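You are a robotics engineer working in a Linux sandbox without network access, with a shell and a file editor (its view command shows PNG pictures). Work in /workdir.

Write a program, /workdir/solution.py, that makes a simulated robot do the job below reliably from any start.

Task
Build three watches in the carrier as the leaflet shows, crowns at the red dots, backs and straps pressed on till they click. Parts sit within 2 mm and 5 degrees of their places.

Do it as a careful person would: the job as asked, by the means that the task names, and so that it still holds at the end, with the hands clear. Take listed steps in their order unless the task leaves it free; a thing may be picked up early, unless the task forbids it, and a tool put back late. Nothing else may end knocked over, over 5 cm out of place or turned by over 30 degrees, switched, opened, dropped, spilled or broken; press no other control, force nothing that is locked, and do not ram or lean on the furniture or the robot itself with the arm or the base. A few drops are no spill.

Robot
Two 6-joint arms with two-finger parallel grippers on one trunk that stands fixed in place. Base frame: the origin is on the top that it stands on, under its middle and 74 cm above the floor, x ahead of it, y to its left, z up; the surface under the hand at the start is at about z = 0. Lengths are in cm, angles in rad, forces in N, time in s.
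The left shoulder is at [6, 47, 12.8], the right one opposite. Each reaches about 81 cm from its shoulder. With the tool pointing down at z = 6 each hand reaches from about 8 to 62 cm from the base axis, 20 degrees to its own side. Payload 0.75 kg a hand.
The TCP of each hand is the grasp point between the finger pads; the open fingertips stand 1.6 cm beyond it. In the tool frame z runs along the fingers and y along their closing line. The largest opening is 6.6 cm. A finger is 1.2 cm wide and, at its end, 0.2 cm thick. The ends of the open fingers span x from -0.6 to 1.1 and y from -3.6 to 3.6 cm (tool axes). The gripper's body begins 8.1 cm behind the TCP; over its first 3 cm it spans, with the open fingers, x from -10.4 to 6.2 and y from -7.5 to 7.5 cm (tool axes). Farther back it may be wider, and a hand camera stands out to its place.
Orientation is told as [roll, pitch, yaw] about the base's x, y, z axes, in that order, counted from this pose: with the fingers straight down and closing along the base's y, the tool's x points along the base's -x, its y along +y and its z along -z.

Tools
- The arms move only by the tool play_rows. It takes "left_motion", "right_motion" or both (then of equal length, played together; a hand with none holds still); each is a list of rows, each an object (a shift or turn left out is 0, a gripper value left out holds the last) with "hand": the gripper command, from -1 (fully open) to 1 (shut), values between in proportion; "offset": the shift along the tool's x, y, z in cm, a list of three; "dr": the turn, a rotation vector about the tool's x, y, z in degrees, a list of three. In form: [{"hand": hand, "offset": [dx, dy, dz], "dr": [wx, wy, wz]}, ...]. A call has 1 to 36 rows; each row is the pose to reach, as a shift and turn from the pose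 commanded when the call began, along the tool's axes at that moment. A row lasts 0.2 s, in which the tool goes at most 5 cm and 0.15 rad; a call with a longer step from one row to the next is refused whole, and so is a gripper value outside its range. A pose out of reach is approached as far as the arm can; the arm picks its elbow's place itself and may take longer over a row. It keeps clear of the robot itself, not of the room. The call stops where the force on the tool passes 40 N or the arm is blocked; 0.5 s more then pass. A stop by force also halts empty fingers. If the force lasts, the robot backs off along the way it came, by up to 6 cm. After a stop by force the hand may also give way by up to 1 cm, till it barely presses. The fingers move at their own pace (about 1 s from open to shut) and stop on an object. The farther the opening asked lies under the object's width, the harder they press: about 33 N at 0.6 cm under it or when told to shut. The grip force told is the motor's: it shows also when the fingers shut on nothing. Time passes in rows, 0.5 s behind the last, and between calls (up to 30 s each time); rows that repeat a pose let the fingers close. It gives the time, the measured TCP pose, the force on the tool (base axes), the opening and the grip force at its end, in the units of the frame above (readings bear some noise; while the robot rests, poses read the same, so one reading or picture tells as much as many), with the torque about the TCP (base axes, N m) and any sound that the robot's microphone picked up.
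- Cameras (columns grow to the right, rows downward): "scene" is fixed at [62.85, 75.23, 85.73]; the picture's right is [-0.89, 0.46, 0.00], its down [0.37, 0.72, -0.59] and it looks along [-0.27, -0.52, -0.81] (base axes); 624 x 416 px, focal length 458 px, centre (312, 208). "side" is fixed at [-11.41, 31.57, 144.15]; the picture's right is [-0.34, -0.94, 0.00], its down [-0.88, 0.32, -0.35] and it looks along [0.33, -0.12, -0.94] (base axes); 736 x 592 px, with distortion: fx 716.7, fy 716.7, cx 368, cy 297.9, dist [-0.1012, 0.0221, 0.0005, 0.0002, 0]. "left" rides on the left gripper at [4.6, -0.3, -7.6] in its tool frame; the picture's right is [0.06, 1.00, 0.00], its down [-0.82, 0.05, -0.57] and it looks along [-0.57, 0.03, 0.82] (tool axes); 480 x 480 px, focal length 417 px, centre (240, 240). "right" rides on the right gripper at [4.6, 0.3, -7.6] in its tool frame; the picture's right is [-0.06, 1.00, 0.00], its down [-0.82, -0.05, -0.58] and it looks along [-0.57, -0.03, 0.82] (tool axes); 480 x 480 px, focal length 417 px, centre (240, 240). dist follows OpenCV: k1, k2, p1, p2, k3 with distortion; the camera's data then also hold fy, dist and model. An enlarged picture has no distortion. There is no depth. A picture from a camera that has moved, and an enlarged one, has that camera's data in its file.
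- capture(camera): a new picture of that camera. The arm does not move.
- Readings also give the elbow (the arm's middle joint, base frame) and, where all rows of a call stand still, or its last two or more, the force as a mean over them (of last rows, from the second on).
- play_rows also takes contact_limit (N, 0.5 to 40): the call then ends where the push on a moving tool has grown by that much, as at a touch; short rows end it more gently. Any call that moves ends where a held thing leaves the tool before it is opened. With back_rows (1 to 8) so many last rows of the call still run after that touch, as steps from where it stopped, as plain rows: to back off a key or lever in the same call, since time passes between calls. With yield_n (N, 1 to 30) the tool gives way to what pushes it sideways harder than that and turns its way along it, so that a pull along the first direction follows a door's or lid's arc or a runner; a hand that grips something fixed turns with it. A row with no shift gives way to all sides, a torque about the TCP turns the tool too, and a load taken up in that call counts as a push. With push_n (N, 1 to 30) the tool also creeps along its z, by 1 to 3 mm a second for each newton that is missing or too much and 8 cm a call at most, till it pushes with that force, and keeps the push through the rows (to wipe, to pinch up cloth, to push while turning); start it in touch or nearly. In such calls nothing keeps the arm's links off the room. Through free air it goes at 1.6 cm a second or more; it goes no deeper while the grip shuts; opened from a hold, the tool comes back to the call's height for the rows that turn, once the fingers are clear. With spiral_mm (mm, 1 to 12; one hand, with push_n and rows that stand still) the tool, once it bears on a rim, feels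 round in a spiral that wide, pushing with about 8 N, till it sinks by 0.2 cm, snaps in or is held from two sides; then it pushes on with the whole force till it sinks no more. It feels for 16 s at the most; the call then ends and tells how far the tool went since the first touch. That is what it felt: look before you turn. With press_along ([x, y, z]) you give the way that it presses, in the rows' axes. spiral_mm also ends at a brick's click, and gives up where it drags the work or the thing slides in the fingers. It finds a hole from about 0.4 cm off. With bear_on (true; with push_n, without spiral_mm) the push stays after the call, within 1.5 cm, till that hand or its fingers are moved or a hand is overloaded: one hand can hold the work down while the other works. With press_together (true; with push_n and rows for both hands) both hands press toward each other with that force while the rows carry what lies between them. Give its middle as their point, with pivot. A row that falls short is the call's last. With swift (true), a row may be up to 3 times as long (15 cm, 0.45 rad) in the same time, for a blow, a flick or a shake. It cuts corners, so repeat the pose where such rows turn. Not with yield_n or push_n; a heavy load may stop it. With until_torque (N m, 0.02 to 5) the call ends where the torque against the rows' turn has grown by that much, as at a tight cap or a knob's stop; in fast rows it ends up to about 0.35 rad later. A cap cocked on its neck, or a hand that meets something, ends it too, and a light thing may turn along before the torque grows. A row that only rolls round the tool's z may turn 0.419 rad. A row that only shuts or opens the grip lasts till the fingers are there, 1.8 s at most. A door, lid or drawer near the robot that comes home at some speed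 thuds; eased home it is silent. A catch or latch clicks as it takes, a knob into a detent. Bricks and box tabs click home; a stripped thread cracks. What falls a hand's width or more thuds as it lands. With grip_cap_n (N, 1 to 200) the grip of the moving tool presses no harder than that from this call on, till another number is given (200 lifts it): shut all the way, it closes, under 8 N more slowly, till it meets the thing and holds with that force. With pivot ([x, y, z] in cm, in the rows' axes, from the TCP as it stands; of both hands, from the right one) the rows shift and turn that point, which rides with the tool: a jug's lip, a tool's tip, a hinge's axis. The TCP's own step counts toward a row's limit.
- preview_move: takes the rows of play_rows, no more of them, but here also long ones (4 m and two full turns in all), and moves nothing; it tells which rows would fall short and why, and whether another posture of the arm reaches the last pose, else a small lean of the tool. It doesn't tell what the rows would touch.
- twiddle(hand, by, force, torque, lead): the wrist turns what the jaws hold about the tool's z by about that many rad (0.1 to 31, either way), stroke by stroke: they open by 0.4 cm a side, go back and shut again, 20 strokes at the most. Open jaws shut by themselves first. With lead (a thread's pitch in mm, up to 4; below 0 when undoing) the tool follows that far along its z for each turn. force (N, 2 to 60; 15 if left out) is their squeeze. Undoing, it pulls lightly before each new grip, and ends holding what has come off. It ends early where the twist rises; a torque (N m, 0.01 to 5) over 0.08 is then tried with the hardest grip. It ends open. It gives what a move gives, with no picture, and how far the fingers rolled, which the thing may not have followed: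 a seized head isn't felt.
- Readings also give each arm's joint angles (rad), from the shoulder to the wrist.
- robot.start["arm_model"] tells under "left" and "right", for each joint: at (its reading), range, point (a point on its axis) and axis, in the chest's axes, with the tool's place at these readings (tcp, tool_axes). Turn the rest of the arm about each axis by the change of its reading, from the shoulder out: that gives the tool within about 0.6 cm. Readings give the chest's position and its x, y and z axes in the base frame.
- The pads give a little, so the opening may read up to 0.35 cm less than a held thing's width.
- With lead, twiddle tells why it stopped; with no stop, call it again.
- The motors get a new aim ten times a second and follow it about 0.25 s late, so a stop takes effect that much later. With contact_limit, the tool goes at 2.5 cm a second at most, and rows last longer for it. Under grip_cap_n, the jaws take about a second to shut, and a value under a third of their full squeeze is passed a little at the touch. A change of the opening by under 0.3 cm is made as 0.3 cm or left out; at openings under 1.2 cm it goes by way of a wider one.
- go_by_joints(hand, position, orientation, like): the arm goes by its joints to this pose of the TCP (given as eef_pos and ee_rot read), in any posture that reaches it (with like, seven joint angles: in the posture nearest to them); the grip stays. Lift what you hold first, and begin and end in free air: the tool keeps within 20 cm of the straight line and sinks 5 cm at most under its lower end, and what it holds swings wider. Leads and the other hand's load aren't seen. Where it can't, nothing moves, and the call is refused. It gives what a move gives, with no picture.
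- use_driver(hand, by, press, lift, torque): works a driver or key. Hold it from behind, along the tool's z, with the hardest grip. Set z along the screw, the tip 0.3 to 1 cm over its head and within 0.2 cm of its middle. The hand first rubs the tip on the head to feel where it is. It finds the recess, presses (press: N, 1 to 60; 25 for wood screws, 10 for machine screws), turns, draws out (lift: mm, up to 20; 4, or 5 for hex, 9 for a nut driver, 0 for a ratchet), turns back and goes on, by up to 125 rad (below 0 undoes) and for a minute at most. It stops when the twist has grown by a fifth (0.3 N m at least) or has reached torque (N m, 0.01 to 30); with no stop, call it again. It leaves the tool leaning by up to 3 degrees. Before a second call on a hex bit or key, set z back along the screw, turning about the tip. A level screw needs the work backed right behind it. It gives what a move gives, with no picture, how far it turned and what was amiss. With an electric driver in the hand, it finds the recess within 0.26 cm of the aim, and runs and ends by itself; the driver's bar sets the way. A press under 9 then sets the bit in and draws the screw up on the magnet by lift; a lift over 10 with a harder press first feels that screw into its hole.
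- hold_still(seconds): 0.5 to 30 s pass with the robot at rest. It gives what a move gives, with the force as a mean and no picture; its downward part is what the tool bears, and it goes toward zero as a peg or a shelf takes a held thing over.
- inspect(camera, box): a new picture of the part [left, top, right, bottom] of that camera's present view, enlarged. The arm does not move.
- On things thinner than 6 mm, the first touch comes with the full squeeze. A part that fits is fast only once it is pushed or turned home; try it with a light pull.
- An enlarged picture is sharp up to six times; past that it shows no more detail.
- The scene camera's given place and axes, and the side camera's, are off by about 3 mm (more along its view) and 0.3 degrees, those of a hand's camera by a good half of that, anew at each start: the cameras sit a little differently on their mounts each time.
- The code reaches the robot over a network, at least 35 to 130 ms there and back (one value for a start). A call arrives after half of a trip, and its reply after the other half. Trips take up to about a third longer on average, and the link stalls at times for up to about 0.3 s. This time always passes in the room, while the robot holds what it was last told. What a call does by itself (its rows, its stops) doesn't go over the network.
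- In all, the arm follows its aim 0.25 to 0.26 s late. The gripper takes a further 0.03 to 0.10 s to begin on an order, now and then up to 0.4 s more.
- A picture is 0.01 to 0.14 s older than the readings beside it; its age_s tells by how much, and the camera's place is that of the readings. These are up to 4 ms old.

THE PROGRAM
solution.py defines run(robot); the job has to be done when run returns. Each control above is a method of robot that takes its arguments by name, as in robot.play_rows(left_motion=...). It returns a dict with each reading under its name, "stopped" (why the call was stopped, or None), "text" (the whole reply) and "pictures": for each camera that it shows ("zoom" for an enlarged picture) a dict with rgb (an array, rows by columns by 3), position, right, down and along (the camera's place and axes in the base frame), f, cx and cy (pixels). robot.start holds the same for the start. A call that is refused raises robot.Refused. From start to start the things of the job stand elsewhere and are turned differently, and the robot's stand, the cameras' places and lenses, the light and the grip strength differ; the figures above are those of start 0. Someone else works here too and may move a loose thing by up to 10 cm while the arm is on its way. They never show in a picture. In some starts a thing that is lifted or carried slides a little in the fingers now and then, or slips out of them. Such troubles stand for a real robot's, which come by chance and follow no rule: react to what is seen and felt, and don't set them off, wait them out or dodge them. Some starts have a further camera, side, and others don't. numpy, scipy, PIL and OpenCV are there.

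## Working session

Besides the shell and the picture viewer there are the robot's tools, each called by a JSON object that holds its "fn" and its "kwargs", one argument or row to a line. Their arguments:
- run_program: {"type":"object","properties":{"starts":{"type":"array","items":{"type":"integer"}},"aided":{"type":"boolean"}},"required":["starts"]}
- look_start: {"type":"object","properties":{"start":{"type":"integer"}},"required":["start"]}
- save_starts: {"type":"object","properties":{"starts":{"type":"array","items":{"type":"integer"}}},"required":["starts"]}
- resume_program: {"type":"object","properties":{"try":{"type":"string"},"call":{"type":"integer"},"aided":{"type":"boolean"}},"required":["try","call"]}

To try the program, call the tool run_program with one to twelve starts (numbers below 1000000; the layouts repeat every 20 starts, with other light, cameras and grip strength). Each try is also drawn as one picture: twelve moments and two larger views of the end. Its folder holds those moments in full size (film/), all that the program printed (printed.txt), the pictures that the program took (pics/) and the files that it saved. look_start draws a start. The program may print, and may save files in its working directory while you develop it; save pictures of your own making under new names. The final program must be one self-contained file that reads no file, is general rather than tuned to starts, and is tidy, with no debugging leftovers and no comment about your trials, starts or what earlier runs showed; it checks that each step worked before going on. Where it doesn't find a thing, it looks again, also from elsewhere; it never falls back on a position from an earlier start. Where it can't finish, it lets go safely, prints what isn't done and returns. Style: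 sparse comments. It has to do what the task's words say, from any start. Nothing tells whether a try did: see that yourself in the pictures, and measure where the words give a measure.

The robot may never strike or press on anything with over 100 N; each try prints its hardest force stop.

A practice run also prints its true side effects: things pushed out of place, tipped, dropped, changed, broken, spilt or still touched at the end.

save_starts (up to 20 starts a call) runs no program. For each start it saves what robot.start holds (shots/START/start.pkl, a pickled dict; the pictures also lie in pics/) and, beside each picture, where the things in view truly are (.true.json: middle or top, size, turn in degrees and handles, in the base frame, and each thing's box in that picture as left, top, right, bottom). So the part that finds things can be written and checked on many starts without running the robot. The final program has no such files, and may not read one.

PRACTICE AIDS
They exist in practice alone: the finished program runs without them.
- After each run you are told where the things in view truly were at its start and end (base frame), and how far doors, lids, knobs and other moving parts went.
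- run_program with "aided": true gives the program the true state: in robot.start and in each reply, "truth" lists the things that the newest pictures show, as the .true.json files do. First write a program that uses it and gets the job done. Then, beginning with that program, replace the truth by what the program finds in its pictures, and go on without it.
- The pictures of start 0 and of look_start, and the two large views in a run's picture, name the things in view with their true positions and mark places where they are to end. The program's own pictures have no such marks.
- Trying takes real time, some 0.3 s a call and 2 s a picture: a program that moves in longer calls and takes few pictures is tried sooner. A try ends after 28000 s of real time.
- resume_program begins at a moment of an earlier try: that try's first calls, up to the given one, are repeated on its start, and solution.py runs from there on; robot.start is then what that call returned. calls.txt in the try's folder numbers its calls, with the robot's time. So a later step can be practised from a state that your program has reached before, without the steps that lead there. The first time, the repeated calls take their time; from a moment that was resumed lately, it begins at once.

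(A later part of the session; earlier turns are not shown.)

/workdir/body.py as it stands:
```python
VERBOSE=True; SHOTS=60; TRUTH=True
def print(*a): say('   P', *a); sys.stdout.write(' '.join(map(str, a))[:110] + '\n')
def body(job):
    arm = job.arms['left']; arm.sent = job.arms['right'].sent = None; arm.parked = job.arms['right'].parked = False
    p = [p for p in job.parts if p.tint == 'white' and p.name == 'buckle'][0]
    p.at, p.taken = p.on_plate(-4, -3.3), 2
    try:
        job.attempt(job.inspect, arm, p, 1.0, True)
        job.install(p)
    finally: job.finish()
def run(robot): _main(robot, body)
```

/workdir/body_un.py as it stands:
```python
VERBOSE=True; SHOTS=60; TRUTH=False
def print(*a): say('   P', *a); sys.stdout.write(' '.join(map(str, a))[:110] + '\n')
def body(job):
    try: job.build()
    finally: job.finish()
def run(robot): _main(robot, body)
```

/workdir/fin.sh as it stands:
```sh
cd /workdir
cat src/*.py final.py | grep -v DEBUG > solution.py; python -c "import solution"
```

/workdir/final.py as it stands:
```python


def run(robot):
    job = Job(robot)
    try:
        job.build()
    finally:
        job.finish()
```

View /workdir/v/a.png

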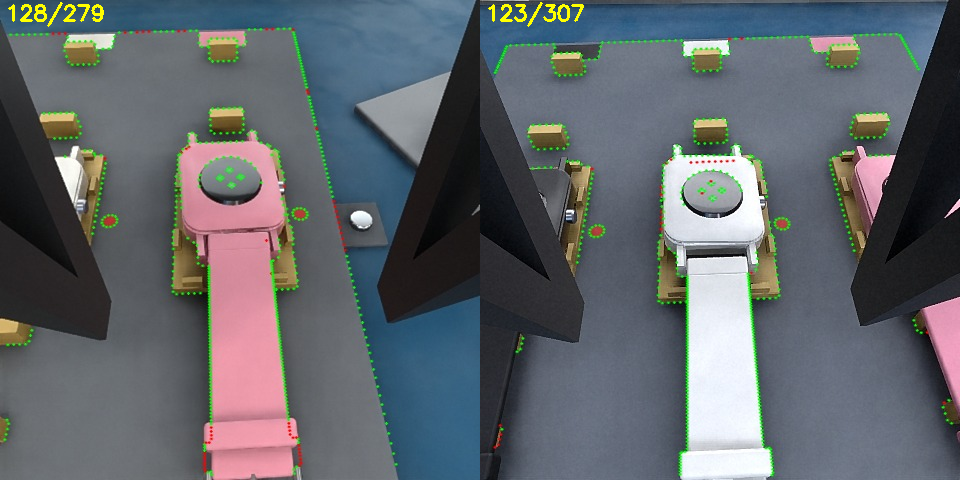

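```bash
cd /workdir && grep -B22 "fit p279 watch share 0.19" runs/054_start128/log.txt | cut -c1-130; echo; grep -B22 "fit p307 watch share 0.24" runs/054_start123/log.txt | cut -c1-130; cat src/e_arm.py
```

```text
[ 969 c683]  pressed back of the white watch True popped 0
[ 969 c683] INSTALL back of the white watch True real 1010 MB 192
[ 976 c685] FOUND buckle strap of the pink watch [ 44.31 -32.85   0.91 -69.35] p272
[ 979 c687]     fit p273 buckle share 1.00 n 153 err 0.15 moved [-0.36 -0.14  0.11] [ 0.2  0.3 -0. ]
[ 981 c688]    fingers 3.20 -> 3.29 0.0 [ 41.5  -33.86   4.24  20.8 ]
[ 984 c691]     fit p274 buckle share 1.00 n 162 err 0.30 moved [ 0.   -0.   -0.09] [-0.5 -0.  -0. ]
[ 984 c691]   servo True p274 [-0.03  0.09  0.06] [ 0.2 -0.4  0.4] r 38
[ 986 c693]     fit p275 buckle share 1.00 n 166 err 0.28 moved [ 0.01  0.05 -0.02] [0. 0. 0.]
[ 986 c693]   servo True p275 [-0.06 -0.06  0.06] [-0.   0.   0.3] r 38
[ 988 c694]    fingers 0.00 -> 2.15 8.2 [ 41.16 -33.7    1.24  20.92]
[ 989 c695]  picked buckle strap of the pink watch right heading 90 lean 0 opening 2.15 8.6 [-0.08  0.    0.06] [-0. -0. -0.]
[ 994 c697]     fit p276 carrier share 0.86 n 148 err 0.52 moved [0.38 0.56 0.11] [ 0.1 -0.   0.1]
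[ 994 c697]     fit p276 buckle share 1.00 n 75 err 0.37 moved [ 0.02 -0.02  0.03] [ 0.3  0.  -0.3]
[ 994 c697]     fit p276 carrier share 0.95 n 146 err 0.50 moved [ 0.   -0.    0.01] [0.  0.1 0. ]
[ 998 c701]     fit p277 buckle share 1.00 n 71 err 0.28 moved [ 0.01 -0.   -0.  ] [-0.1  0.  -0.1]
[ 998 c701]     fit p277 carrier share 0.98 n 106 err 0.47 moved [ 0.02  0.01 -0.07] [-0.2 -0.3 -0.1]
[ 998 c701]   servo True p277 [ 0.04 -0.01  0.01] [ 0.3  0.1 -0.1] r 41
[1000 c703]     fit p278 buckle share 1.00 n 80 err 0.31 moved [-0.    0.    0.02] [0.1 0.  0. ]
[1000 c703]     fit p278 carrier share 0.99 n 84 err 0.37 moved [-0.04 -0.    0.04] [ 0.1  0.1 -0. ]
[1000 c703]   servo True p278 [-0.09 -0.1  -0.08] [-0.3  0.1  0.2] r 41
[1002 c704]    fingers 2.95 -> 2.94 0.0 [ 29.54 -13.11   2.13  -3.26]
[1005 c707]     fit p279 carrier share 0.89 n 288 err 0.63 moved [0.05 0.03 0.02] [0.1 0.1 0.1]
[1005 c707]     fit p279 watch share 0.19 n 13 err 0.80 moved [ 0.01 -0.01 -0.  ] [-0.   0.   0.3]

[1026 c726]   servo True p299 [ 0.04 -0.12 -0.11] [-0.   0.4 -0.4] r 39
[1028 c728]     fit p300 buckle share 1.00 n 163 err 0.32 moved [-0.    0.02 -0.03] [-0.3  0.  -0. ]
[1028 c728]   servo True p300 [-0.07 -0.07  0.07] [-0.2 -0.1 -0.1] r 39
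[1030 c729]    fingers 0.00 -> 2.13 8.7 [ 43.27 -34.83   1.28 -15.96]
[1031 c730]  picked buckle strap of the white watch right heading 90 lean 0 opening 2.13 8.4 [-0.05 -0.    0.07] [-0.   0.2  0. ]
[1035 c732]     fit p301 carrier share 0.93 n 116 err 0.45 moved [-0.33  0.19  0.02] [ 0.1 -0.   0.2]
[1035 c732]     fit p301 buckle share 1.00 n 87 err 0.32 moved [ 0.02  0.   -0.03] [-0.3 -0.  -0.4]
[1035 c732]     fit p301 carrier share 0.95 n 114 err 0.37 moved [ 0.   -0.02  0.  ] [0. 0. 0.]
[1039 c735]     fit p302 buckle share 0.99 n 68 err 0.27 moved [ 0.01  0.   -0.  ] [-0.1 -0.  -0.1]
[1039 c735]     fit p302 carrier share 0.98 n 61 err 0.19 moved [-0.05  0.07 -0.  ] [ 0.1 -0.   0.1]
[1042 c738]     fit p303 buckle share 0.99 n 70 err 0.27 moved [ 0.  0. -0.] [-0. -0. -0.]
[1042 c738]     fit p303 carrier share 0.99 n 63 err 0.19 moved [ 0.01 -0.05 -0.02] [-0.  -0.1  0. ]
[1046 c742]     fit p304 buckle share 0.99 n 70 err 0.28 moved [ 0.   -0.   -0.01] [-0.1 -0.   0. ]
[1046 c742]     fit p304 carrier share 1.00 n 65 err 0.33 moved [-0.03  0.04 -0.02] [0.  0.1 0. ]
[1046 c742]   servo True p304 [-0.05  0.02 -0.03] [ 0.4  0.6 -0.3] r 43
[1048 c744]     fit p305 buckle share 0.99 n 79 err 0.50 moved [ 0.01 -0.   -0.  ] [ 0.9  0.  -0.1]
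[1048 c744]     fit p305 carrier share 0.87 n 45 err 0.44 moved [ 0.   -0.16  0.11] [-0.3 -0.1 -0.2]
[1050 c746]     fit p306 buckle share 0.99 n 75 err 0.39 moved [-0.    0.01  0.03] [ 0.4 -0.   0. ]
[1050 c746]     fit p306 carrier share 0.88 n 45 err 0.30 moved [-0.01 -0.03  0.03] [-0.1 -0.   0. ]
[1050 c746]   servo True p306 [ 0.03 -0.05  0.05] [ 0.3 -0.4  0.1] r 43
[1051 c747]    fingers 2.93 -> 2.94 0.0 [ 30.02 -10.84   2.41   6.03]
[1055 c750]     fit p307 carrier share 0.92 n 336 err 0.38 moved [-0.    0.26 -0.11] [0.4 0.1 0. ]
[1055 c750]     fit p307 watch share 0.24 n 17 err 0.68 moved [-0.04 -0.01 -0.  ] [-0.  -0.   0.4]


OPEN = 6.6
STIFFNESS = np.array([215, 215, 215, 27, 27, 27.0])


class Trouble(Exception):
    """A step did not work."""


def lifted(T, height):
    return pose((0, 0, height)) @ T


def upright(x, y, z, yaw=0.0):
    return flat(x, y, z, yaw) @ pose(R=DOWN)


def leaning(hand, degrees):
    return hand @ pose(R=turn([0, -np.radians(degrees), 0]))


def heading_of(hand):
    return np.arctan2(-hand[0, 1], hand[1, 1])


class Arm:
    """One arm. Its hand pose is that of the point between the fingertips, levelled by what its camera has seen."""

    def __init__(self, robot, side, sounds):
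        self.robot, self.side, self.sounds = robot, side, sounds
        self.sign = 1 if side == 'left' else -1
        self.chain = Chain(robot.start, side)
        self.levels, self.carriers, self.mounts = [], [], []
        self.trim = np.zeros((2, 6))
        self.sent = self.held = self.grasp = self.width = None
        self.parked = False
        self.take(robot.start)
        self.socket = inv(Picture(robot.start['pictures'][side]).told) @ self.read
        self.mount = self.socket @ TIP

    def listen(self, reply):
        heard = ' '.join(re.findall('heard:.*', reply.get('text', '')))
        self.sounds.update(re.findall('snap|pop', heard.replace('click', 'snap')))
        return reply

    def take(self, reply):
        self.reply = self.listen(reply)
        self.opening, self.squeeze = reply[self.side + '_opening'], reply[self.side + '_grip_force']
        self.note(read_pose(reply, self.side), np.array(reply[self.side + '_joint angles'])[JOINTS])
        return reply

    def note(self, read, joints):
        q = self.chain.solve(read, joints)
        self.read, self.q = read, joints if q is None else q

    # The readings are off by a tilt that changes slowly from place to place.

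    def level(self, at):
        if not self.levels:
            return np.eye(3)
        known = np.array(self.levels)
        weight = 1 / (((known[:, :2] - at[:2]) ** 2).sum(1) + 1) ** 2
        return turn([*(weight @ known[:, 2:] / weight.sum()), 0])

    def learn(self, pic, M):
        """Level the hand by a thing that lies flat, at M in the picture; gives the thing's pose."""
        tip = self.read @ TIP
        up = (tip @ inv(self.mount) @ M)[:3, 2]
        self.levels = [k for k in self.levels if norm(k[:2] - tip[:2, 3]) > 5]
        self.levels.append(np.r_[tip[:2, 3], np.arcsin([up[1], -up[0]])])
        pic.eye = self.hand @ inv(self.mount)
        T = pic.eye @ M
        return flat(*T[:3, 3], yaw_of(T))

    @property
    def hand(self):
        tip = self.read @ TIP
        return pose(tip[:3, 3], self.level(tip[:3, 3]) @ tip[:3, :3])

    def reading_for(self, hand):
        return pose(hand[:3, 3], self.level(hand[:3, 3]).T @ hand[:3, :3]) @ inv(TIP)

    def carrier(self, near=None):
        """The carrier's pose as this arm saw it from the nearest place, and rather lately than before."""
        at = (self.hand if near is None else near)[:3, 3]
        return min(self.carriers, key=lambda k: norm(k[0] - at) - 3 * (k is self.carriers[-1]))[1]

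    def note_carrier(self, T):
        at = self.hand[:3, 3]
        self.carriers = [k for k in self.carriers if norm(k[0] - at) > 5] + [(at, T)]

    def span(self, T):
        return norm((T[:3, 3] - self.chain.shoulder)[:2])

    def joints_for(self, hand):
        """The joint angles for a hand pose, with the wrist rolled the least from where it is; None if there are none."""
        goal = self.reading_for(hand)
        out = goal[:3, 3] - self.chain.shoulder
        base = -self.sign * np.arctan2(out[1], out[0])
        bend = np.interp(self.span(goal), [15, 35, 50, 58], [0, 1, 2, 3])
        seed = [base, 0.4 * bend - 0.4, 2.5 - 0.6 * bend, 0, 1.0 + 0.2 * bend,
                wrap(base + self.sign * yaw_of(goal @ pose(R=DOWN)))]
        q = self.chain.solve(goal, seed)
        if q is None:
            return None
        q[5] = wrap(q[5])
        return q if (q > self.chain.limits[:, 0] + 0.03).all() and (q < self.chain.limits[:, 1] - 0.03).all() else None

    def friction(self, q):
        """How far each joint's aim must lead it to slide it down and to slide it up."""
        r = self.span(self.chain.forward(q)[0])
        down = [-2.5, np.interp(r, [20, 33, 45, 57], [-19, -33, -41, -51]), -14, -2, -4, -3]
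        up = [3, np.interp(r, [20, 33, 45, 57], [3, -2, -5, -8]), 2, 3, 3, 3]
        return np.array([down, up]) * 1e-3 + self.trim

    def anchor(self):
        """Make the commanded pose a known one; the hand is in free air."""
        goal = lifted(self.read, 1.0)
        self.take(self.robot.go_by_joints(
            hand=self.side, position=goal[:3, 3].tolist(), like=list(self.reply[self.side + '_joint angles']),
            orientation=Rotation.from_matrix(goal[:3, :3] @ DOWN).as_euler('xyz').tolist()))
        self.sent = goal

    def play(self, aims, opening=None, **options):
        """Play rows through the joint aims."""
        rows, last = [], self.sent
        for T in (self.chain.forward(q)[0] for q in aims):
            step = apart(last, T)
            count = int(max(norm(step[:3]) / 4.8, norm(step[3:]) / 0.145)) + 1
            for k in range(1, count + 1):
                rows.append(pose(last[:3, 3] + step[:3] * k / count, turn(step[3:] * k / count) @ last[:3, :3]))
            last = T
        for k in range(0, len(rows), 36):
            motion = [step_of(inv(self.sent) @ T) for T in rows[k:k + 36]]
            self.sent = rows[k:k + 36][-1]
            self.send(motion, opening, **options)
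            if self.reply['stopped']:
                self.sent = None
                break
        return self.reply

    def send(self, steps, opening=None, **options):
        rows = [{'offset': [float(v) for v in s[:3]], 'dr': np.degrees(s[3:]).tolist()} for s in steps]
        if opening is not None:
            rows[0]['hand'] = float(np.clip(1 - opening / 3.3, -1, 1))
        return self.take(self.robot.play_rows(**{self.side + '_motion': rows}, **options))

    def fingers(self, opening, **options):
        self.send([np.zeros(6)] * 2, opening, **options)

    def follow(self, path, opening=None):
        """Run through the joint angles of path, with the aims led against sag and friction."""
        path = np.vstack([self.q, path])
        lead = np.clip(np.diff(path, axis=0) / 3e-4, -1, 1)
        bands = np.array([self.friction(q) for q in path[1:]])
        aims = path[1:] + bands.mean(1) + lead * (bands[:, 1] - bands[:, 0]) / 2
        self.play([aims[0] - path[1] + path[0], *aims, aims[-1], path[-1] + bands[-1].mean(0)], opening)
        if self.sent is None:
            raise Trouble('the %s arm was stopped: %s' % (self.side, self.reply['stopped']))
        return lead[-1]

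    def travel(self, goal, floor, opening=None):
        """Go up, across and down to the hand pose goal; floor gives the least height over a place."""
        end = self.joints_for(goal)
        if end is None:
            raise Trouble('the %s arm cannot reach %s' % (self.side, np.round(goal[:3, 3])))
        if self.sent is None:
            self.anchor()
        self.parked = False
        here, there = self.read[:3, 3], self.reading_for(goal)[:3, 3]
        start, shift = self.hand[:3, 3], goal[:3, 3] - self.hand[:3, 3]

        def lack(s):
            return max(0, floor(start[:2] + s * shift[:2]) - start[2] - s * shift[2])

        up, down = lack(0), lack(1)
        count = int(max(norm(there - here) / 3.0, abs(end[5] - self.q[5]) / 0.1)) + 3
        across = (1 - np.cos(np.linspace(0, np.pi, count + 1)[1:])) / 4 + np.linspace(0, 0.5, count + 1)[1:]
        plan = [(0, up * s) for s in np.linspace(0, 1, int(np.ceil(up / 2.5)) + 1)[1:]]
        plan += [(s, lack(s)) for s in across]
        plan += [(1, down * s) for s in np.linspace(1, 0, int(np.ceil(down / 2)) + 1)[1:]]
        path, keep = [], min(self.span(self.read), self.span(goal), 22)
        for s, rise in plan:
            q = self.q + s * (end - self.q)
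            T = pose(here + s * (there - here) + [0, 0, rise], self.chain.forward(q)[0][:3, :3])
            out = (T[:3, 3] - self.chain.shoulder) * [1, 1, 0]
            T[:3, 3] += unit(out) * max(0, keep - norm(out))
            found = self.chain.solve(T, q)
            path.append(np.clip(q if found is None else found, *(self.chain.limits + [0.02, -0.02]).T))
        self.follow(path, opening)
        if norm(self.hand[:3, 3] - goal[:3, 3]) > 2.5:
            self.sent = None
            raise Trouble('the %s arm fell short' % self.side)

    def step(self, goal, learn=True):
        """One straight move to the hand pose goal. The elbow, which is coarse, is spared where a slight lean will do."""
        target = self.reading_for(goal)
        T, J = self.chain.forward(self.q)
        miss = apart(self.read @ TIP, target @ TIP)
        J[:3] += np.cross(J[3:].T, T[:3, :3] @ TIP[:3, 3]).T
        use, weight = [0, 1, 4, 5], np.array([1, 1, 1, 0.3, 0.3, 4])
        change = np.zeros(6)
        change[use] = np.linalg.lstsq(J[:, use] * weight[:, None], miss * weight, rcond=None)[0]
        if norm(miss[:3]) > 0.6 or norm((J @ change - miss)[3:]) > 0.016:
            q = self.chain.solve(target, self.q)
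            if q is None:
                raise Trouble('the %s arm cannot reach' % self.side)
            change = q - self.q
        change *= np.abs(change) * np.maximum(norm(J[:3], axis=0), 3) > [0.02, 0.04, 0.02, 0.02, 0.02, 0.02]
        count = int(max(norm(miss[:3]) / 1.0, norm(miss[3:]) / 0.06)) + 1
        end = self.q + change
        lead = self.follow([self.q + change * k / count for k in range(1, count + 1)])
        if learn:
            short = np.clip(end - self.q, -0.005, 0.005)
            self.trim += short * np.where(np.outer([-1, 1], lead) > 0, 0.25, 0.06 * (lead != 0))
            self.trim = np.clip(self.trim, -0.008, 0.008)

    def settle(self, goal, across=0.15, height=0.2, tries=3, learn=True):
        for k in range(tries + 1):
            miss = apart(self.hand, goal)
            if norm(miss[:2]) < across and abs(miss[2]) < height and norm(miss[3:]) < 0.02:
                return True
            if k < tries:
                self.step(goal, learn)
        return False

    def press(self, point, forces, sway=0.0, drag=(0, 0, 0), pinch=False):
        """Press straight down at a point of the hand, with each force in turn until it clicks. Under the first force
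        the wrist may drag the point aside and add a sideways push that goes round, or the fingers may close a little."""
        T, J = self.chain.forward(self.q)
        J = self.level(self.hand[:3, 3]) @ (J[:3] + np.cross(J[3:].T, T[:3, :3] @ apply(TIP, point)).T)
        give, loose = 0.01 * J / STIFFNESS, np.array([1, 0, 0, 1, 1, 0])
        band = self.friction(self.q)
        rest = self.q + band.mean(0)
        slide = rest + [0, np.ptp(band[:, 1]) / 2, 0, 0, 0, 0]
        shift = np.linalg.pinv(J[:2] * loose) @ drag[:2]
        angles = np.arange(16 if sway else 0) * np.pi / 4
        circle = sway * np.c_[np.cos(angles), np.sin(angles)] @ give[:2] * loose
        circle += np.minimum(angles / np.pi, 1)[:, None] * shift
        last = 0
        for force in forces:
            ramp = [slide - give[2] * f for f in (*np.arange(last, force, 3), force)]
            if last:
                self.play([*ramp, ramp[-1], ramp[-1]], self.opening - 0.32 if pinch and last == forces[0] else None)
            else:
                self.play([*ramp, *(ramp[-1] + circle), ramp[-1] + shift, ramp[-1] + shift])
                rest, slide = rest + shift, slide + shift
            last = force
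            if self.sounds or self.sent is None or self.reply[self.side + '_contact_force'][2] > 36:
                break
        if self.sent is not None:
            self.play([rest - give[2] * last * s for s in (0.75, 0.5, 0.25, 0, 0)])

    def look(self):
        pic = Picture(self.listen(self.robot.capture(camera=self.side))['pictures'][self.side])
        self.note(pic.told @ self.socket, self.q)
        if len(self.mounts) < 3 and self.opening > 6.4:
            told = self.socket @ TIP
            found = max((fit(pic, finger_shape(OPEN), told @ pose((0, 0, z)), [0.3] * 3 + [0.003] * 3, slide=25,
                             reach=16, fingers=True) for z in (-0.3, 0.3)), key=lambda f: f.count)
            if found.share > 0.75:
                self.mounts.append(step_of(inv(told) @ found.M))
                self.mount = told @ step_pose(np.median(self.mounts, 0))
        pic.eye = self.hand @ inv(self.mount)
        pic.blocked = [(finger_shape(self.opening, 8), self.mount)]
        return pic

    def enlarge(self, pic, at, size):
        """An enlarged picture, size cm wide, round the point at of pic's camera."""
        half = int(np.clip(size / 2 * pic.f / at[2], 42, 200))
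        u, v = np.clip(np.round(pic.project(at)), half, pic.size - half).astype(int).tolist()
        reply = self.listen(self.robot.inspect(camera=self.side, box=[u - half, v - half, u + half, v + half]))
        zoom = Picture(reply['pictures']['zoom'])
        zoom.eye, zoom.blocked = pic.eye, pic.blocked
        return zoom
```

```bash
cd /workdir && cp body_un.py body.py && sh fin.sh && python lint.py; wc -l solution.py; grep -n "DEBUG\|open(\|pickle\|import " solution.py; cp solution.py final_v1.py
```

```text
undefined set()
unused {'_'} {'__init__', 'run'} set()
attrs {('startswith', 887), ('startswith', 870), ('startswith', 506), ('split', 492), ('endswith', 491)}
long []
2233 solution.py
1:import re
2:from collections import Counter
3:from functools import lru_cache
4:from itertools import chain
6:import cv2
7:import numpy as np
8:from scipy.spatial.transform import Rotation
```

{"fn": "run_program", "kwargs": {
  "starts": [130,131,132,133,134,135,136,137,138,139]
}}

```text
start 130: the program ran to its end; ended at 2096 s after 1150 calls; force stops 1, the hardest at 40 N; side effects: none; picture: runs/059_start130/film.png
truly, at the start (base frame, cm): black watch case middle [19.0, 26.4, 0.5], turned -119.0 degrees; framed main board middle [50.1, 35.3, 1.5], turned -89.0 degrees; silver watch cell middle [42.5, 35.2, 1.5], turned -89.0 degrees; white watch case middle [32.1, 22.0, 0.5], turned 77.0 degrees; framed main board middle [50.2, 27.8, 1.5], turned -89.0 degrees; silver watch cell middle [42.6, 27.7, 1.5], turned -89.0 degrees; pink watch case middle [30.8, 35.1, 0.5], turned -137.0 degrees; framed main board middle [50.4, 20.3, 1.5], turned -89.0 degrees; silver watch cell middle [42.8, 20.2, 1.5], turned -89.0 degrees; black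 back cover middle [26.2, -36.5, 1.6], turned -100.0 degrees; black buckle strap middle [38.4, -38.0, 1.4], turned -100.0 degrees; black holed strap middle [38.9, -42.8, 1.3], turned -100.0 degrees; white back cover middle [28.9, -21.7, 1.6], turned -100.0 degrees; white buckle strap middle [41.7, -19.9, 1.4], turned -100.0 degrees; white holed strap middle [42.2, -24.7, 1.3], turned -100.0 degrees; pink back cover middle [27.6, -29.1, 1.6], turned -100.0 degrees
truly, at the end (base frame, cm): black watch case middle [34.9, 7.9, 1.9], turned -90.0 degrees; framed main board middle [34.9, -8.0, 1.9], turned -90.0 degrees; silver watch cell middle [34.6, 8.1, 2.0], turned -90.0 degrees; white watch case middle [35.0, -0.1, 1.9], turned -90.0 degrees; framed main board middle [35.0, 8.1, 1.9], turned -90.0 degrees; pink watch case middle [35.0, -8.2, 1.9], turned -90.0 degrees; black back cover middle [34.9, 8.1, 2.6], turned -90.0 degrees; black buckle strap middle [28.0, 8.0, 2.2], turned -90.0 degrees; black holed strap middle [43.2, 8.0, 2.1], turned -90.0 degrees; white back cover middle [35.0, 0.0, 2.6], turned -90.0 degrees; white buckle strap middle [28.1, 0.0, 2.2], turned -89.0 degrees; white holed strap middle [43.3, 0.0, 2.1], turned -90.0 degrees; pink back cover middle [35.0, -8.0, 2.6], turned -90.0 degrees; pink buckle strap middle [28.1, -8.1, 2.2], turned -89.0 degrees; pink holed strap middle [43.3, -8.0, 2.1], turned -90.0 degrees; strap rest middle [35.9, -30.6, 0.7], turned -100.0 degrees
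the case of the white watch is not where it was seen
the fingers did not get down round the board of the white watch
matmul: Input operand 1 does not have enough dimensions (has 0, gufunc core with signature (n?,k),(k,m?)->(n?,m?) requires 1)
the case of the black watch is not where it was put
the case of the black watch is not where it was put
the three watches are built

start 131: the program ran to its end; ended at 1326 s after 919 calls; force stops 1, the hardest at 40 N; side effects: none; picture: runs/059_start131/film.png
truly, at the start (base frame, cm): black watch case middle [7.8, 21.6, 0.5], turned -19.0 degrees; framed main board middle [38.5, 36.3, 1.5], turned -92.0 degrees; silver watch cell middle [30.9, 36.6, 1.5], turned -92.0 degrees; white watch case middle [17.4, 19.7, 0.5], turned -46.0 degrees; framed main board middle [38.2, 28.8, 1.5], turned -92.0 degrees; silver watch cell middle [30.6, 29.1, 1.5], turned -92.0 degrees; pink watch case middle [35.4, 48.0, 0.5], turned 146.0 degrees; framed main board middle [37.9, 21.4, 1.5], turned -92.0 degrees; silver watch cell middle [30.3, 21.7, 1.5], turned -92.0 degrees; black back cover middle [21.6, -40.8, 1.6], turned -74.0 degrees; black buckle strap middle [33.2, -36.8, 1.4], turned -74.0 degrees; black holed strap middle [35.7, -40.9, 1.3], turned -74.0 degrees; white back cover middle [17.5, -26.3, 1.6], turned -74.0 degrees; white buckle strap middle [28.2, -19.1, 1.4], turned -74.0 degrees; white holed strap middle [30.7, -23.2, 1.3], turned -74.0 degrees; pink back cover middle [19.5, -33.5, 1.6], turned -74.0 degrees
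truly, at the end (base frame, cm): black watch case middle [24.9, 7.9, 1.9], turned -90.0 degrees; framed main board middle [24.9, -8.1, 1.9], turned -90.0 degrees; silver watch cell middle [24.7, -0.1, 2.0], turned -90.0 degrees; white watch case middle [25.0, -0.2, 1.9], turned -90.0 degrees; framed main board middle [25.0, 0.0, 1.9], turned -90.0 degrees; silver watch cell middle [24.6, 8.0, 2.1], turned -90.0 degrees; pink watch case middle [25.0, -8.2, 1.9], turned -90.0 degrees; framed main board middle [25.0, 8.1, 1.9], turned -90.0 degrees; silver watch cell middle [24.6, -8.0, 2.1], turned -90.0 degrees; black back cover middle [24.9, 8.1, 2.6], turned -91.0 degrees; black buckle strap middle [18.0, 8.2, 2.2], turned -92.0 degrees; black holed strap middle [33.2, 8.0, 2.1], turned -90.0 degrees; white back cover middle [25.0, 0.0, 2.6], turned -90.0 degrees; white buckle strap middle [18.0, 0.0, 2.2], turned -91.0 degrees; white holed strap middle [33.2, 0.0, 2.1], turned -89.0 degrees; pink back cover middle [25.0, -8.0, 2.6], turned -90.0 degrees
the right arm was stopped: stopped in row 4 (right hand): the held thing left the tool; the commanded pose is now the measured one
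the right arm was stopped: stopped in row 8 (right hand): the held thing left the tool; the commanded pose is now the measured one
the three watches are built

start 132: the program ran to its end; ended at 1330 s after 921 calls; force stops 0; side effects: none; picture: runs/059_start132/film.png
truly, at the start (base frame, cm): black watch case middle [34.6, 49.0, 0.5], turned 101.0 degrees; framed main board middle [44.7, 38.8, 1.5], turned -91.0 degrees; silver watch cell middle [37.1, 38.9, 1.5], turned -91.0 degrees; white watch case middle [17.1, 28.4, 0.5], turned -38.0 degrees; framed main board middle [44.6, 31.3, 1.5], turned -91.0 degrees; silver watch cell middle [37.1, 31.4, 1.5], turned -91.0 degrees; pink watch case middle [24.3, 37.0, 0.5], turned -90.0 degrees; framed main board middle [44.6, 23.8, 1.5], turned -91.0 degrees; silver watch cell middle [37.0, 23.9, 1.5], turned -91.0 degrees; black back cover middle [24.5, -35.9, 1.6], turned -92.0 degrees; black buckle strap middle [36.8, -35.6, 1.4], turned -92.0 degrees; black holed strap middle [38.0, -40.2, 1.3], turned -92.0 degrees; white back cover middle [24.9, -20.9, 1.6], turned -92.0 degrees; white buckle strap middle [37.2, -17.2, 1.4], turned -92.0 degrees; white holed strap middle [38.5, -21.8, 1.3], turned -92.0 degrees; pink back cover middle [24.7, -28.4, 1.6], turned -92.0 degrees
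truly, at the end (base frame, cm): black watch case middle [30.0, 12.9, 1.9], turned -90.0 degrees; framed main board middle [30.0, 5.0, 1.9], turned -91.0 degrees; silver watch cell middle [29.6, 5.0, 2.0], turned -91.0 degrees; white watch case middle [30.0, 4.9, 1.9], turned -90.0 degrees; framed main board middle [30.0, 13.0, 1.9], turned -90.0 degrees; silver watch cell middle [29.7, 12.9, 2.0], turned -90.0 degrees; pink watch case middle [30.0, -3.2, 1.9], turned -90.0 degrees; framed main board middle [30.0, -3.0, 1.9], turned -91.0 degrees; silver watch cell middle [29.6, -3.1, 2.0], turned -91.0 degrees; black back cover middle [30.0, 13.0, 2.6], turned -93.0 degrees; black buckle strap middle [23.0, 13.1, 2.2], turned -90.0 degrees; black holed strap middle [38.3, 13.1, 2.1], turned -89.0 degrees; white back cover middle [30.0, 5.0, 2.6], turned -90.0 degrees; white buckle strap middle [23.1, 5.0, 2.2], turned -90.0 degrees; white holed strap middle [38.3, 5.0, 2.1], turned -90.0 degrees; pink back cover middle [30.0, -3.0, 2.6], turned -90.0 degrees
the left arm was stopped: stopped in row 12 (left hand): the held thing left the tool; the commanded pose is now the measured one
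the three watches are built

start 133: the program ran to its end; ended at 1485 s after 982 calls; force stops 0; side effects: none; picture: runs/059_start133/film.png
truly, at the start (base frame, cm): black watch case middle [36.2, 40.3, 0.5], turned 70.0 degrees; framed main board middle [47.9, 24.3, 1.5], turned -97.0 degrees; silver watch cell middle [40.4, 25.2, 1.5], turned -97.0 degrees; white watch case middle [13.7, -3.0, 0.5], turned -13.0 degrees; framed main board middle [47.0, 16.9, 1.5], turned -97.0 degrees; silver watch cell middle [39.5, 17.8, 1.5], turned -97.0 degrees; pink watch case middle [21.6, 31.4, 0.5], turned 132.0 degrees; framed main board middle [46.1, 9.4, 1.5], turned -97.0 degrees; silver watch cell middle [38.5, 10.3, 1.5], turned -97.0 degrees; black back cover middle [25.5, -49.1, 1.6], turned -108.0 degrees; black buckle strap middle [37.3, -52.2, 1.4], turned -108.0 degrees; black holed strap middle [37.2, -57.0, 1.3], turned -108.0 degrees; white back cover middle [30.1, -34.8, 1.6], turned -108.0 degrees; white buckle strap middle [42.9, -34.7, 1.4], turned -108.0 degrees; white holed strap middle [42.8, -39.5, 1.3], turned -108.0 degrees; pink back cover middle [27.8, -41.9, 1.6], turned -108.0 degrees
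truly, at the end (base frame, cm): black watch case middle [35.0, -2.2, 1.9], turned -90.0 degrees; framed main board middle [34.9, -18.0, 1.9], turned -90.0 degrees; silver watch cell middle [34.6, -10.0, 2.0], turned -89.0 degrees; white watch case middle [35.0, -10.2, 1.9], turned -89.0 degrees; framed main board middle [35.0, -10.0, 1.9], turned -89.0 degrees; silver watch cell middle [34.6, -2.1, 2.0], turned -91.0 degrees; pink watch case middle [35.0, -18.2, 1.9], turned -90.0 degrees; framed main board middle [34.9, -2.1, 1.9], turned -90.0 degrees; silver watch cell middle [34.6, -18.0, 2.0], turned -91.0 degrees; black back cover middle [35.0, -2.0, 2.6], turned -90.0 degrees; black buckle strap middle [28.0, -2.0, 2.2], turned -91.0 degrees; black holed strap middle [43.2, -2.0, 2.1], turned -90.0 degrees; white back cover middle [35.0, -10.0, 2.6], turned -90.0 degrees; white buckle strap middle [28.1, -10.1, 2.2], turned -89.0 degrees; white holed strap middle [43.3, -9.9, 2.1], turned -89.0 degrees; pink back cover middle [35.0, -18.0, 2.6], turned -90.0 degrees
the left arm was stopped: stopped in row 8 (left hand): the held thing left the tool; the commanded pose is now the measured one
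the right arm was stopped: stopped in row 4 (right hand): the held thing left the tool; the commanded pose is now the measured one
the right arm was stopped: stopped in row 10 (right hand): the held thing left the tool; the commanded pose is now the measured one
the three watches are built

start 134: the program ran to its end; ended at 1250 s after 816 calls; force stops 0; side effects: none; picture: runs/059_start134/film.png
truly, at the start (base frame, cm): black watch case middle [11.6, 25.3, 0.5], turned -114.0 degrees; framed main board middle [38.8, 39.1, 1.5], turned -89.0 degrees; silver watch cell middle [31.2, 39.0, 1.5], turned -89.0 degrees; white watch case middle [30.3, 49.4, 0.5], turned 66.0 degrees; framed main board middle [39.0, 31.6, 1.5], turned -89.0 degrees; silver watch cell middle [31.4, 31.5, 1.5], turned -89.0 degrees; pink watch case middle [20.7, 35.5, 0.5], turned 64.0 degrees; framed main board middle [39.1, 24.1, 1.5], turned -89.0 degrees; silver watch cell middle [31.5, 24.0, 1.5], turned -89.0 degrees; black back cover middle [23.7, -33.2, 1.6], turned -85.0 degrees; black buckle strap middle [35.9, -31.5, 1.4], turned -85.0 degrees; black holed strap middle [37.6, -36.0, 1.3], turned -85.0 degrees; white back cover middle [22.4, -18.3, 1.6], turned -85.0 degrees; white buckle strap middle [34.2, -13.2, 1.4], turned -85.0 degrees; white holed strap middle [35.9, -17.6, 1.3], turned -85.0 degrees; pink back cover middle [23.1, -25.8, 1.6], turned -85.0 degrees
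truly, at the end (base frame, cm): black watch case middle [24.9, 12.9, 1.9], turned -90.0 degrees; silver watch cell middle [24.7, 5.0, 2.0], turned -90.0 degrees; white watch case middle [25.0, 4.8, 1.9], turned -90.0 degrees; framed main board middle [25.0, 13.1, 1.9], turned -90.0 degrees; silver watch cell middle [24.7, 13.0, 2.0], turned -91.0 degrees; pink watch case middle [25.0, -3.2, 1.9], turned -90.0 degrees; framed main board middle [25.0, 5.0, 1.9], turned -90.0 degrees; silver watch cell middle [24.6, -3.1, 2.0], turned -91.0 degrees; black back cover middle [24.9, 13.1, 2.6], turned -90.0 degrees; black buckle strap middle [18.0, 13.0, 2.2], turned -89.0 degrees; black holed strap middle [33.2, 13.0, 2.1], turned -91.0 degrees; white back cover middle [25.0, 5.0, 2.6], turned -90.0 degrees; white buckle strap middle [18.0, 5.1, 2.2], turned -91.0 degrees; white holed strap middle [33.3, 5.0, 2.1], turned -90.0 degrees; pink back cover middle [25.0, -3.0, 2.6], turned -90.0 degrees; pink buckle strap middle [18.0, -3.1, 2.2], turned -89.0 degrees
the three watches are built

start 135: the program ran to its end; ended at 1289 s after 936 calls; force stops 0; side effects: none; picture: runs/059_start135/film.png
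truly, at the start (base frame, cm): black watch case middle [30.1, 34.0, 0.5], turned -156.0 degrees; framed main board middle [49.5, 24.4, 1.5], turned -101.0 degrees; silver watch cell middle [42.0, 25.8, 1.5], turned -101.0 degrees; white watch case middle [45.6, 37.9, 0.5], turned -9.0 degrees; framed main board middle [48.1, 17.0, 1.5], turned -101.0 degrees; silver watch cell middle [40.6, 18.4, 1.5], turned -101.0 degrees; pink watch case middle [15.2, 20.5, 0.5], turned 177.0 degrees; framed main board middle [46.7, 9.6, 1.5], turned -101.0 degrees; silver watch cell middle [39.2, 11.1, 1.5], turned -101.0 degrees; black back cover middle [25.4, -52.4, 1.6], turned -80.0 degrees; black buckle strap middle [37.3, -49.7, 1.4], turned -80.0 degrees; black holed strap middle [39.5, -54.0, 1.3], turned -80.0 degrees; white back cover middle [22.8, -37.6, 1.6], turned -80.0 degrees; white buckle strap middle [34.2, -31.6, 1.4], turned -80.0 degrees; white holed strap middle [36.3, -35.9, 1.3], turned -80.0 degrees; pink back cover middle [24.1, -45.0, 1.6], turned -80.0 degrees
truly, at the end (base frame, cm): black watch case middle [35.0, -2.2, 1.9], turned -91.0 degrees; framed main board middle [35.0, -18.0, 1.9], turned -90.0 degrees; silver watch cell middle [34.6, -2.0, 2.0], turned -92.0 degrees; white watch case middle [35.0, -10.1, 1.9], turned -90.0 degrees; framed main board middle [34.9, -2.0, 1.9], turned -91.0 degrees; silver watch cell middle [34.7, -18.0, 2.0], turned -90.0 degrees; pink watch case middle [35.0, -18.1, 1.9], turned -90.0 degrees; framed main board middle [35.0, -10.0, 1.9], turned -90.0 degrees; silver watch cell middle [34.7, -10.0, 2.1], turned -91.0 degrees; black back cover middle [35.0, -2.0, 2.6], turned -91.0 degrees; black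 buckle strap middle [28.1, -2.0, 2.2], turned -90.0 degrees; black holed strap middle [43.3, -2.1, 2.1], turned -90.0 degrees; white back cover middle [35.0, -10.0, 2.6], turned -90.0 degrees; white buckle strap middle [28.0, -10.0, 2.2], turned -90.0 degrees; white holed strap middle [43.2, -9.9, 2.1], turned -89.0 degrees; pink back cover middle [35.0, -18.0, 2.6], turned -90.0 degrees
the fingers missed the board of the white watch
the three watches are built

start 136: the program ran to its end; ended at 1514 s after 1010 calls; force stops 1, the hardest at 40 N; side effects: none; picture: runs/059_start136/film.png
truly, at the start (base frame, cm): black watch case middle [28.3, 34.1, 0.5], turned -93.0 degrees; framed main board middle [49.7, 37.0, 1.5], turned -102.0 degrees; silver watch cell middle [42.2, 38.6, 1.5], turned -102.0 degrees; white watch case middle [29.2, 19.8, 0.5], turned 161.0 degrees; framed main board middle [48.1, 29.7, 1.5], turned -102.0 degrees; silver watch cell middle [40.7, 31.3, 1.5], turned -102.0 degrees; pink watch case middle [19.4, 35.9, 0.5], turned 12.0 degrees; framed main board middle [46.5, 22.3, 1.5], turned -102.0 degrees; silver watch cell middle [39.1, 23.9, 1.5], turned -102.0 degrees; black back cover middle [25.9, -37.2, 1.6], turned -103.0 degrees; black buckle strap middle [37.9, -39.5, 1.4], turned -103.0 degrees; black holed strap middle [38.2, -44.3, 1.3], turned -103.0 degrees; white back cover middle [29.3, -22.6, 1.6], turned -103.0 degrees; white buckle strap middle [42.2, -21.6, 1.4], turned -103.0 degrees; white holed strap middle [42.4, -26.4, 1.3], turned -103.0 degrees; pink back cover middle [27.6, -29.9, 1.6], turned -103.0 degrees
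truly, at the end (base frame, cm): black watch case middle [35.0, 7.9, 1.9], turned -90.0 degrees; framed main board middle [35.0, -8.0, 1.9], turned -90.0 degrees; silver watch cell middle [34.6, -8.0, 2.0], turned -91.0 degrees; white watch case middle [35.0, -0.2, 1.9], turned -91.0 degrees; framed main board middle [35.0, 8.1, 1.9], turned -90.0 degrees; silver watch cell middle [34.6, 8.1, 2.0], turned -91.0 degrees; pink watch case middle [35.0, -8.1, 1.9], turned -90.0 degrees; framed main board middle [35.0, 0.0, 1.9], turned -91.0 degrees; silver watch cell middle [34.7, 0.0, 2.0], turned -91.0 degrees; black back cover middle [35.0, 8.0, 2.6], turned -90.0 degrees; black buckle strap middle [28.0, 8.1, 2.2], turned -90.0 degrees; black holed strap middle [43.2, 8.1, 2.1], turned -90.0 degrees; white back cover middle [35.0, 0.0, 2.6], turned -91.0 degrees; white buckle strap middle [28.1, 0.0, 2.2], turned -90.0 degrees; white holed strap middle [43.3, -0.2, 2.1], turned -91.0 degrees; pink back cover middle [35.0, -8.0, 2.6], turned -90.0 degrees
the fingers missed the board of the pink watch
the right arm was stopped: stopped in row 4 (right hand): the held thing left the tool; the commanded pose is now the measured one
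the fingers missed the cell of the pink watch
the cell of the pink watch is not where it was put
the three watches are built

start 137: the program ran to its end; ended at 1387 s after 930 calls; force stops 0; side effects: none; picture: runs/059_start137/film.png
truly, at the start (base frame, cm): black watch case middle [24.9, 20.3, 0.5], turned -174.0 degrees; framed main board middle [50.9, 33.4, 1.5], turned -94.0 degrees; silver watch cell middle [43.3, 34.0, 1.5], turned -94.0 degrees; white watch case middle [25.9, 31.4, 0.5], turned -25.0 degrees; framed main board middle [50.4, 25.9, 1.5], turned -94.0 degrees; silver watch cell middle [42.8, 26.5, 1.5], turned -94.0 degrees; pink watch case middle [33.5, 36.6, 0.5], turned -168.0 degrees; framed main board middle [49.9, 18.5, 1.5], turned -94.0 degrees; silver watch cell middle [42.3, 19.0, 1.5], turned -94.0 degrees; black back cover middle [26.6, -37.8, 1.6], turned -115.0 degrees; black buckle strap middle [37.9, -42.4, 1.4], turned -115.0 degrees; black holed strap middle [37.2, -47.2, 1.3], turned -115.0 degrees; white back cover middle [33.1, -24.2, 1.6], turned -115.0 degrees; white buckle strap middle [45.8, -25.8, 1.4], turned -115.0 degrees; white holed strap middle [45.1, -30.5, 1.3], turned -115.0 degrees; pink back cover middle [29.9, -31.0, 1.6], turned -115.0 degrees
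truly, at the end (base frame, cm): black watch case middle [35.0, 7.9, 1.9], turned -90.0 degrees; framed main board middle [35.0, -8.0, 1.9], turned -91.0 degrees; silver watch cell middle [34.7, -8.0, 2.0], turned -91.0 degrees; white watch case middle [35.0, -0.2, 1.9], turned -90.0 degrees; framed main board middle [35.0, 0.0, 1.9], turned -90.0 degrees; silver watch cell middle [34.6, 0.0, 2.0], turned -91.0 degrees; pink watch case middle [35.0, -8.2, 1.9], turned -91.0 degrees; framed main board middle [35.0, 8.1, 1.9], turned -90.0 degrees; black back cover middle [35.0, 8.0, 2.6], turned -90.0 degrees; black buckle strap middle [28.1, 8.1, 2.2], turned -91.0 degrees; black holed strap middle [43.3, 8.0, 2.1], turned -90.0 degrees; white back cover middle [35.0, 0.0, 2.6], turned -90.0 degrees; white buckle strap middle [28.0, 0.0, 2.2], turned -90.0 degrees; white holed strap middle [43.2, 0.0, 2.1], turned -89.0 degrees; pink back cover middle [35.0, -8.0, 2.6], turned -91.0 degrees; pink buckle strap middle [28.1, -8.0, 2.2], turned -90.0 degrees
the cell of the pink watch is not where it was put
the right arm was stopped: stopped in row 4 (right hand): the held thing left the tool; the commanded pose is now the measured one
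the three watches are built

start 138: the program ran to its end; ended at 1339 s after 889 calls; force stops 0; side effects: none; picture: runs/059_start138/film.png
truly, at the start (base frame, cm): black watch case middle [13.1, 31.1, 0.5], turned -150.0 degrees; framed main board middle [45.3, 36.3, 1.5], turned -97.0 degrees; silver watch cell middle [37.7, 37.2, 1.5], turned -97.0 degrees; white watch case middle [57.4, 37.3, 0.5], turned 138.0 degrees; framed main board middle [44.4, 28.9, 1.5], turned -97.0 degrees; silver watch cell middle [36.8, 29.8, 1.5], turned -97.0 degrees; pink watch case middle [16.5, 10.6, 0.5], turned -52.0 degrees; framed main board middle [43.5, 21.4, 1.5], turned -97.0 degrees; silver watch cell middle [35.9, 22.3, 1.5], turned -97.0 degrees; black back cover middle [25.7, -37.2, 1.6], turned -110.0 degrees; black buckle strap middle [37.4, -40.8, 1.4], turned -110.0 degrees; black holed strap middle [37.0, -45.6, 1.3], turned -110.0 degrees; white back cover middle [30.9, -23.1, 1.6], turned -110.0 degrees; white buckle strap middle [43.7, -23.6, 1.4], turned -110.0 degrees; white holed strap middle [43.4, -28.4, 1.3], turned -110.0 degrees; pink back cover middle [28.3, -30.1, 1.6], turned -110.0 degrees
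truly, at the end (base frame, cm): black watch case middle [35.0, 7.9, 1.9], turned -90.0 degrees; framed main board middle [35.0, -8.0, 1.9], turned -91.0 degrees; silver watch cell middle [34.7, -8.0, 2.1], turned -91.0 degrees; white watch case middle [35.0, -0.2, 1.9], turned -90.0 degrees; framed main board middle [35.0, 8.1, 1.9], turned -90.0 degrees; silver watch cell middle [34.7, 8.0, 2.0], turned -90.0 degrees; pink watch case middle [35.0, -8.2, 1.9], turned -90.0 degrees; framed main board middle [34.9, 0.0, 1.9], turned -90.0 degrees; silver watch cell middle [34.6, -0.1, 2.0], turned -90.0 degrees; black back cover middle [35.0, 8.0, 2.6], turned -90.0 degrees; black buckle strap middle [28.1, 8.1, 2.2], turned -91.0 degrees; black holed strap middle [43.3, 8.2, 2.1], turned -89.0 degrees; white back cover middle [35.0, 0.0, 2.6], turned -90.0 degrees; white buckle strap middle [28.0, 0.0, 2.2], turned -90.0 degrees; white holed strap middle [43.2, 0.0, 2.1], turned -90.0 degrees; pink back cover middle [35.0, -8.0, 2.6], turned -90.0 degrees
the three watches are built

start 139: the program ran to its end; ended at 1416 s after 966 calls; force stops 1, the hardest at 40 N; side effects: none; picture: runs/059_start139/film.png
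truly, at the start (base frame, cm): black watch case middle [28.4, 23.1, 0.5], turned 172.0 degrees; framed main board middle [46.5, 38.0, 1.5], turned -92.0 degrees; silver watch cell middle [38.9, 38.2, 1.5], turned -92.0 degrees; white watch case middle [15.5, 23.9, 0.5], turned 91.0 degrees; framed main board middle [46.3, 30.5, 1.5], turned -92.0 degrees; silver watch cell middle [38.7, 30.7, 1.5], turned -92.0 degrees; pink watch case middle [27.7, 40.1, 0.5], turned -44.0 degrees; framed main board middle [46.0, 23.0, 1.5], turned -92.0 degrees; silver watch cell middle [38.4, 23.2, 1.5], turned -92.0 degrees; black back cover middle [28.1, -42.7, 1.6], turned -84.0 degrees; black buckle strap middle [40.2, -40.8, 1.4], turned -84.0 degrees; black holed strap middle [42.1, -45.2, 1.3], turned -84.0 degrees; white back cover middle [26.5, -27.8, 1.6], turned -84.0 degrees; white buckle strap middle [38.2, -22.5, 1.4], turned -84.0 degrees; white holed strap middle [40.1, -26.9, 1.3], turned -84.0 degrees; pink back cover middle [27.3, -35.2, 1.6], turned -84.0 degrees
truly, at the end (base frame, cm): black watch case middle [30.0, 7.9, 1.9], turned -90.0 degrees; framed main board middle [30.0, -8.1, 1.9], turned -90.0 degrees; silver watch cell middle [29.7, 8.1, 2.0], turned -90.0 degrees; white watch case middle [30.0, -0.2, 1.9], turned -90.0 degrees; framed main board middle [30.0, 8.0, 1.9], turned -90.0 degrees; silver watch cell middle [29.8, 0.0, 2.0], turned -90.0 degrees; pink watch case middle [30.0, -8.2, 1.9], turned -90.0 degrees; framed main board middle [30.1, 0.0, 1.9], turned -90.0 degrees; black back cover middle [30.0, 8.0, 2.6], turned -90.0 degrees; black buckle strap middle [23.1, 7.9, 2.2], turned -89.0 degrees; black holed strap middle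 [38.3, 8.1, 2.1], turned -89.0 degrees; white back cover middle [30.0, 0.0, 2.6], turned -90.0 degrees; white buckle strap middle [23.1, -0.1, 2.2], turned -89.0 degrees; white holed strap middle [38.3, 0.0, 2.1], turned -90.0 degrees; pink back cover middle [30.0, -8.1, 2.6], turned -90.0 degrees; pink buckle strap middle [23.0, -8.1, 2.2], turned -89.0 degrees
the case of the white watch is not where it was seen
the left arm was stopped: stopped in row 4 (left hand): the held thing left the tool; the commanded pose is now the measured one
the right arm was stopped: stopped in row 9 (right hand): the held thing left the tool; the commanded pose is now the measured one
the three watches are built
```

```bash
cd /workdir && cmp solution.py final_v1.py && ls runs/059_start130 runs/059_start130/film && ls runs/059_start130/pics | wc -l && head -5 runs/059_start130/calls.txt | cut -c1-250 && for s in 130 131 132 133 134 135 136 137 138 139; do echo $s snaps $(grep -c -i "snap" runs/059_start$s/calls.txt) pops $(grep -c -i "pop" runs/059_start$s/calls.txt) thud $(grep -c -i "thud" runs/059_start$s/calls.txt); done
```

```text
runs/059_start130:
calls.txt
film
film.png
pics
printed.txt
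solution.py

runs/059_start130/film:
00_0s.png
01_62s.png
02_115s.png
03_206s.png
04_324s.png
05_508s.png
06_697s.png
07_910s.png
08_1121s.png
09_1402s.png
10_1736s.png
11_2096s.png
838
1 0.9 s go_by_joints
2 4.5 s play_rows
3 5.4 s go_by_joints
4 8.3 s play_rows
5 8.4 s capture
130 snaps 0 pops 0 thud 0
131 snaps 0 pops 0 thud 0
132 snaps 0 pops 0 thud 0
133 snaps 0 pops 0 thud 0
134 snaps 0 pops 0 thud 0
135 snaps 0 pops 0 thud 0
136 snaps 0 pops 0 thud 0
137 snaps 0 pops 0 thud 0
138 snaps 0 pops 0 thud 0
139 snaps 0 pops 0 thud 0
```

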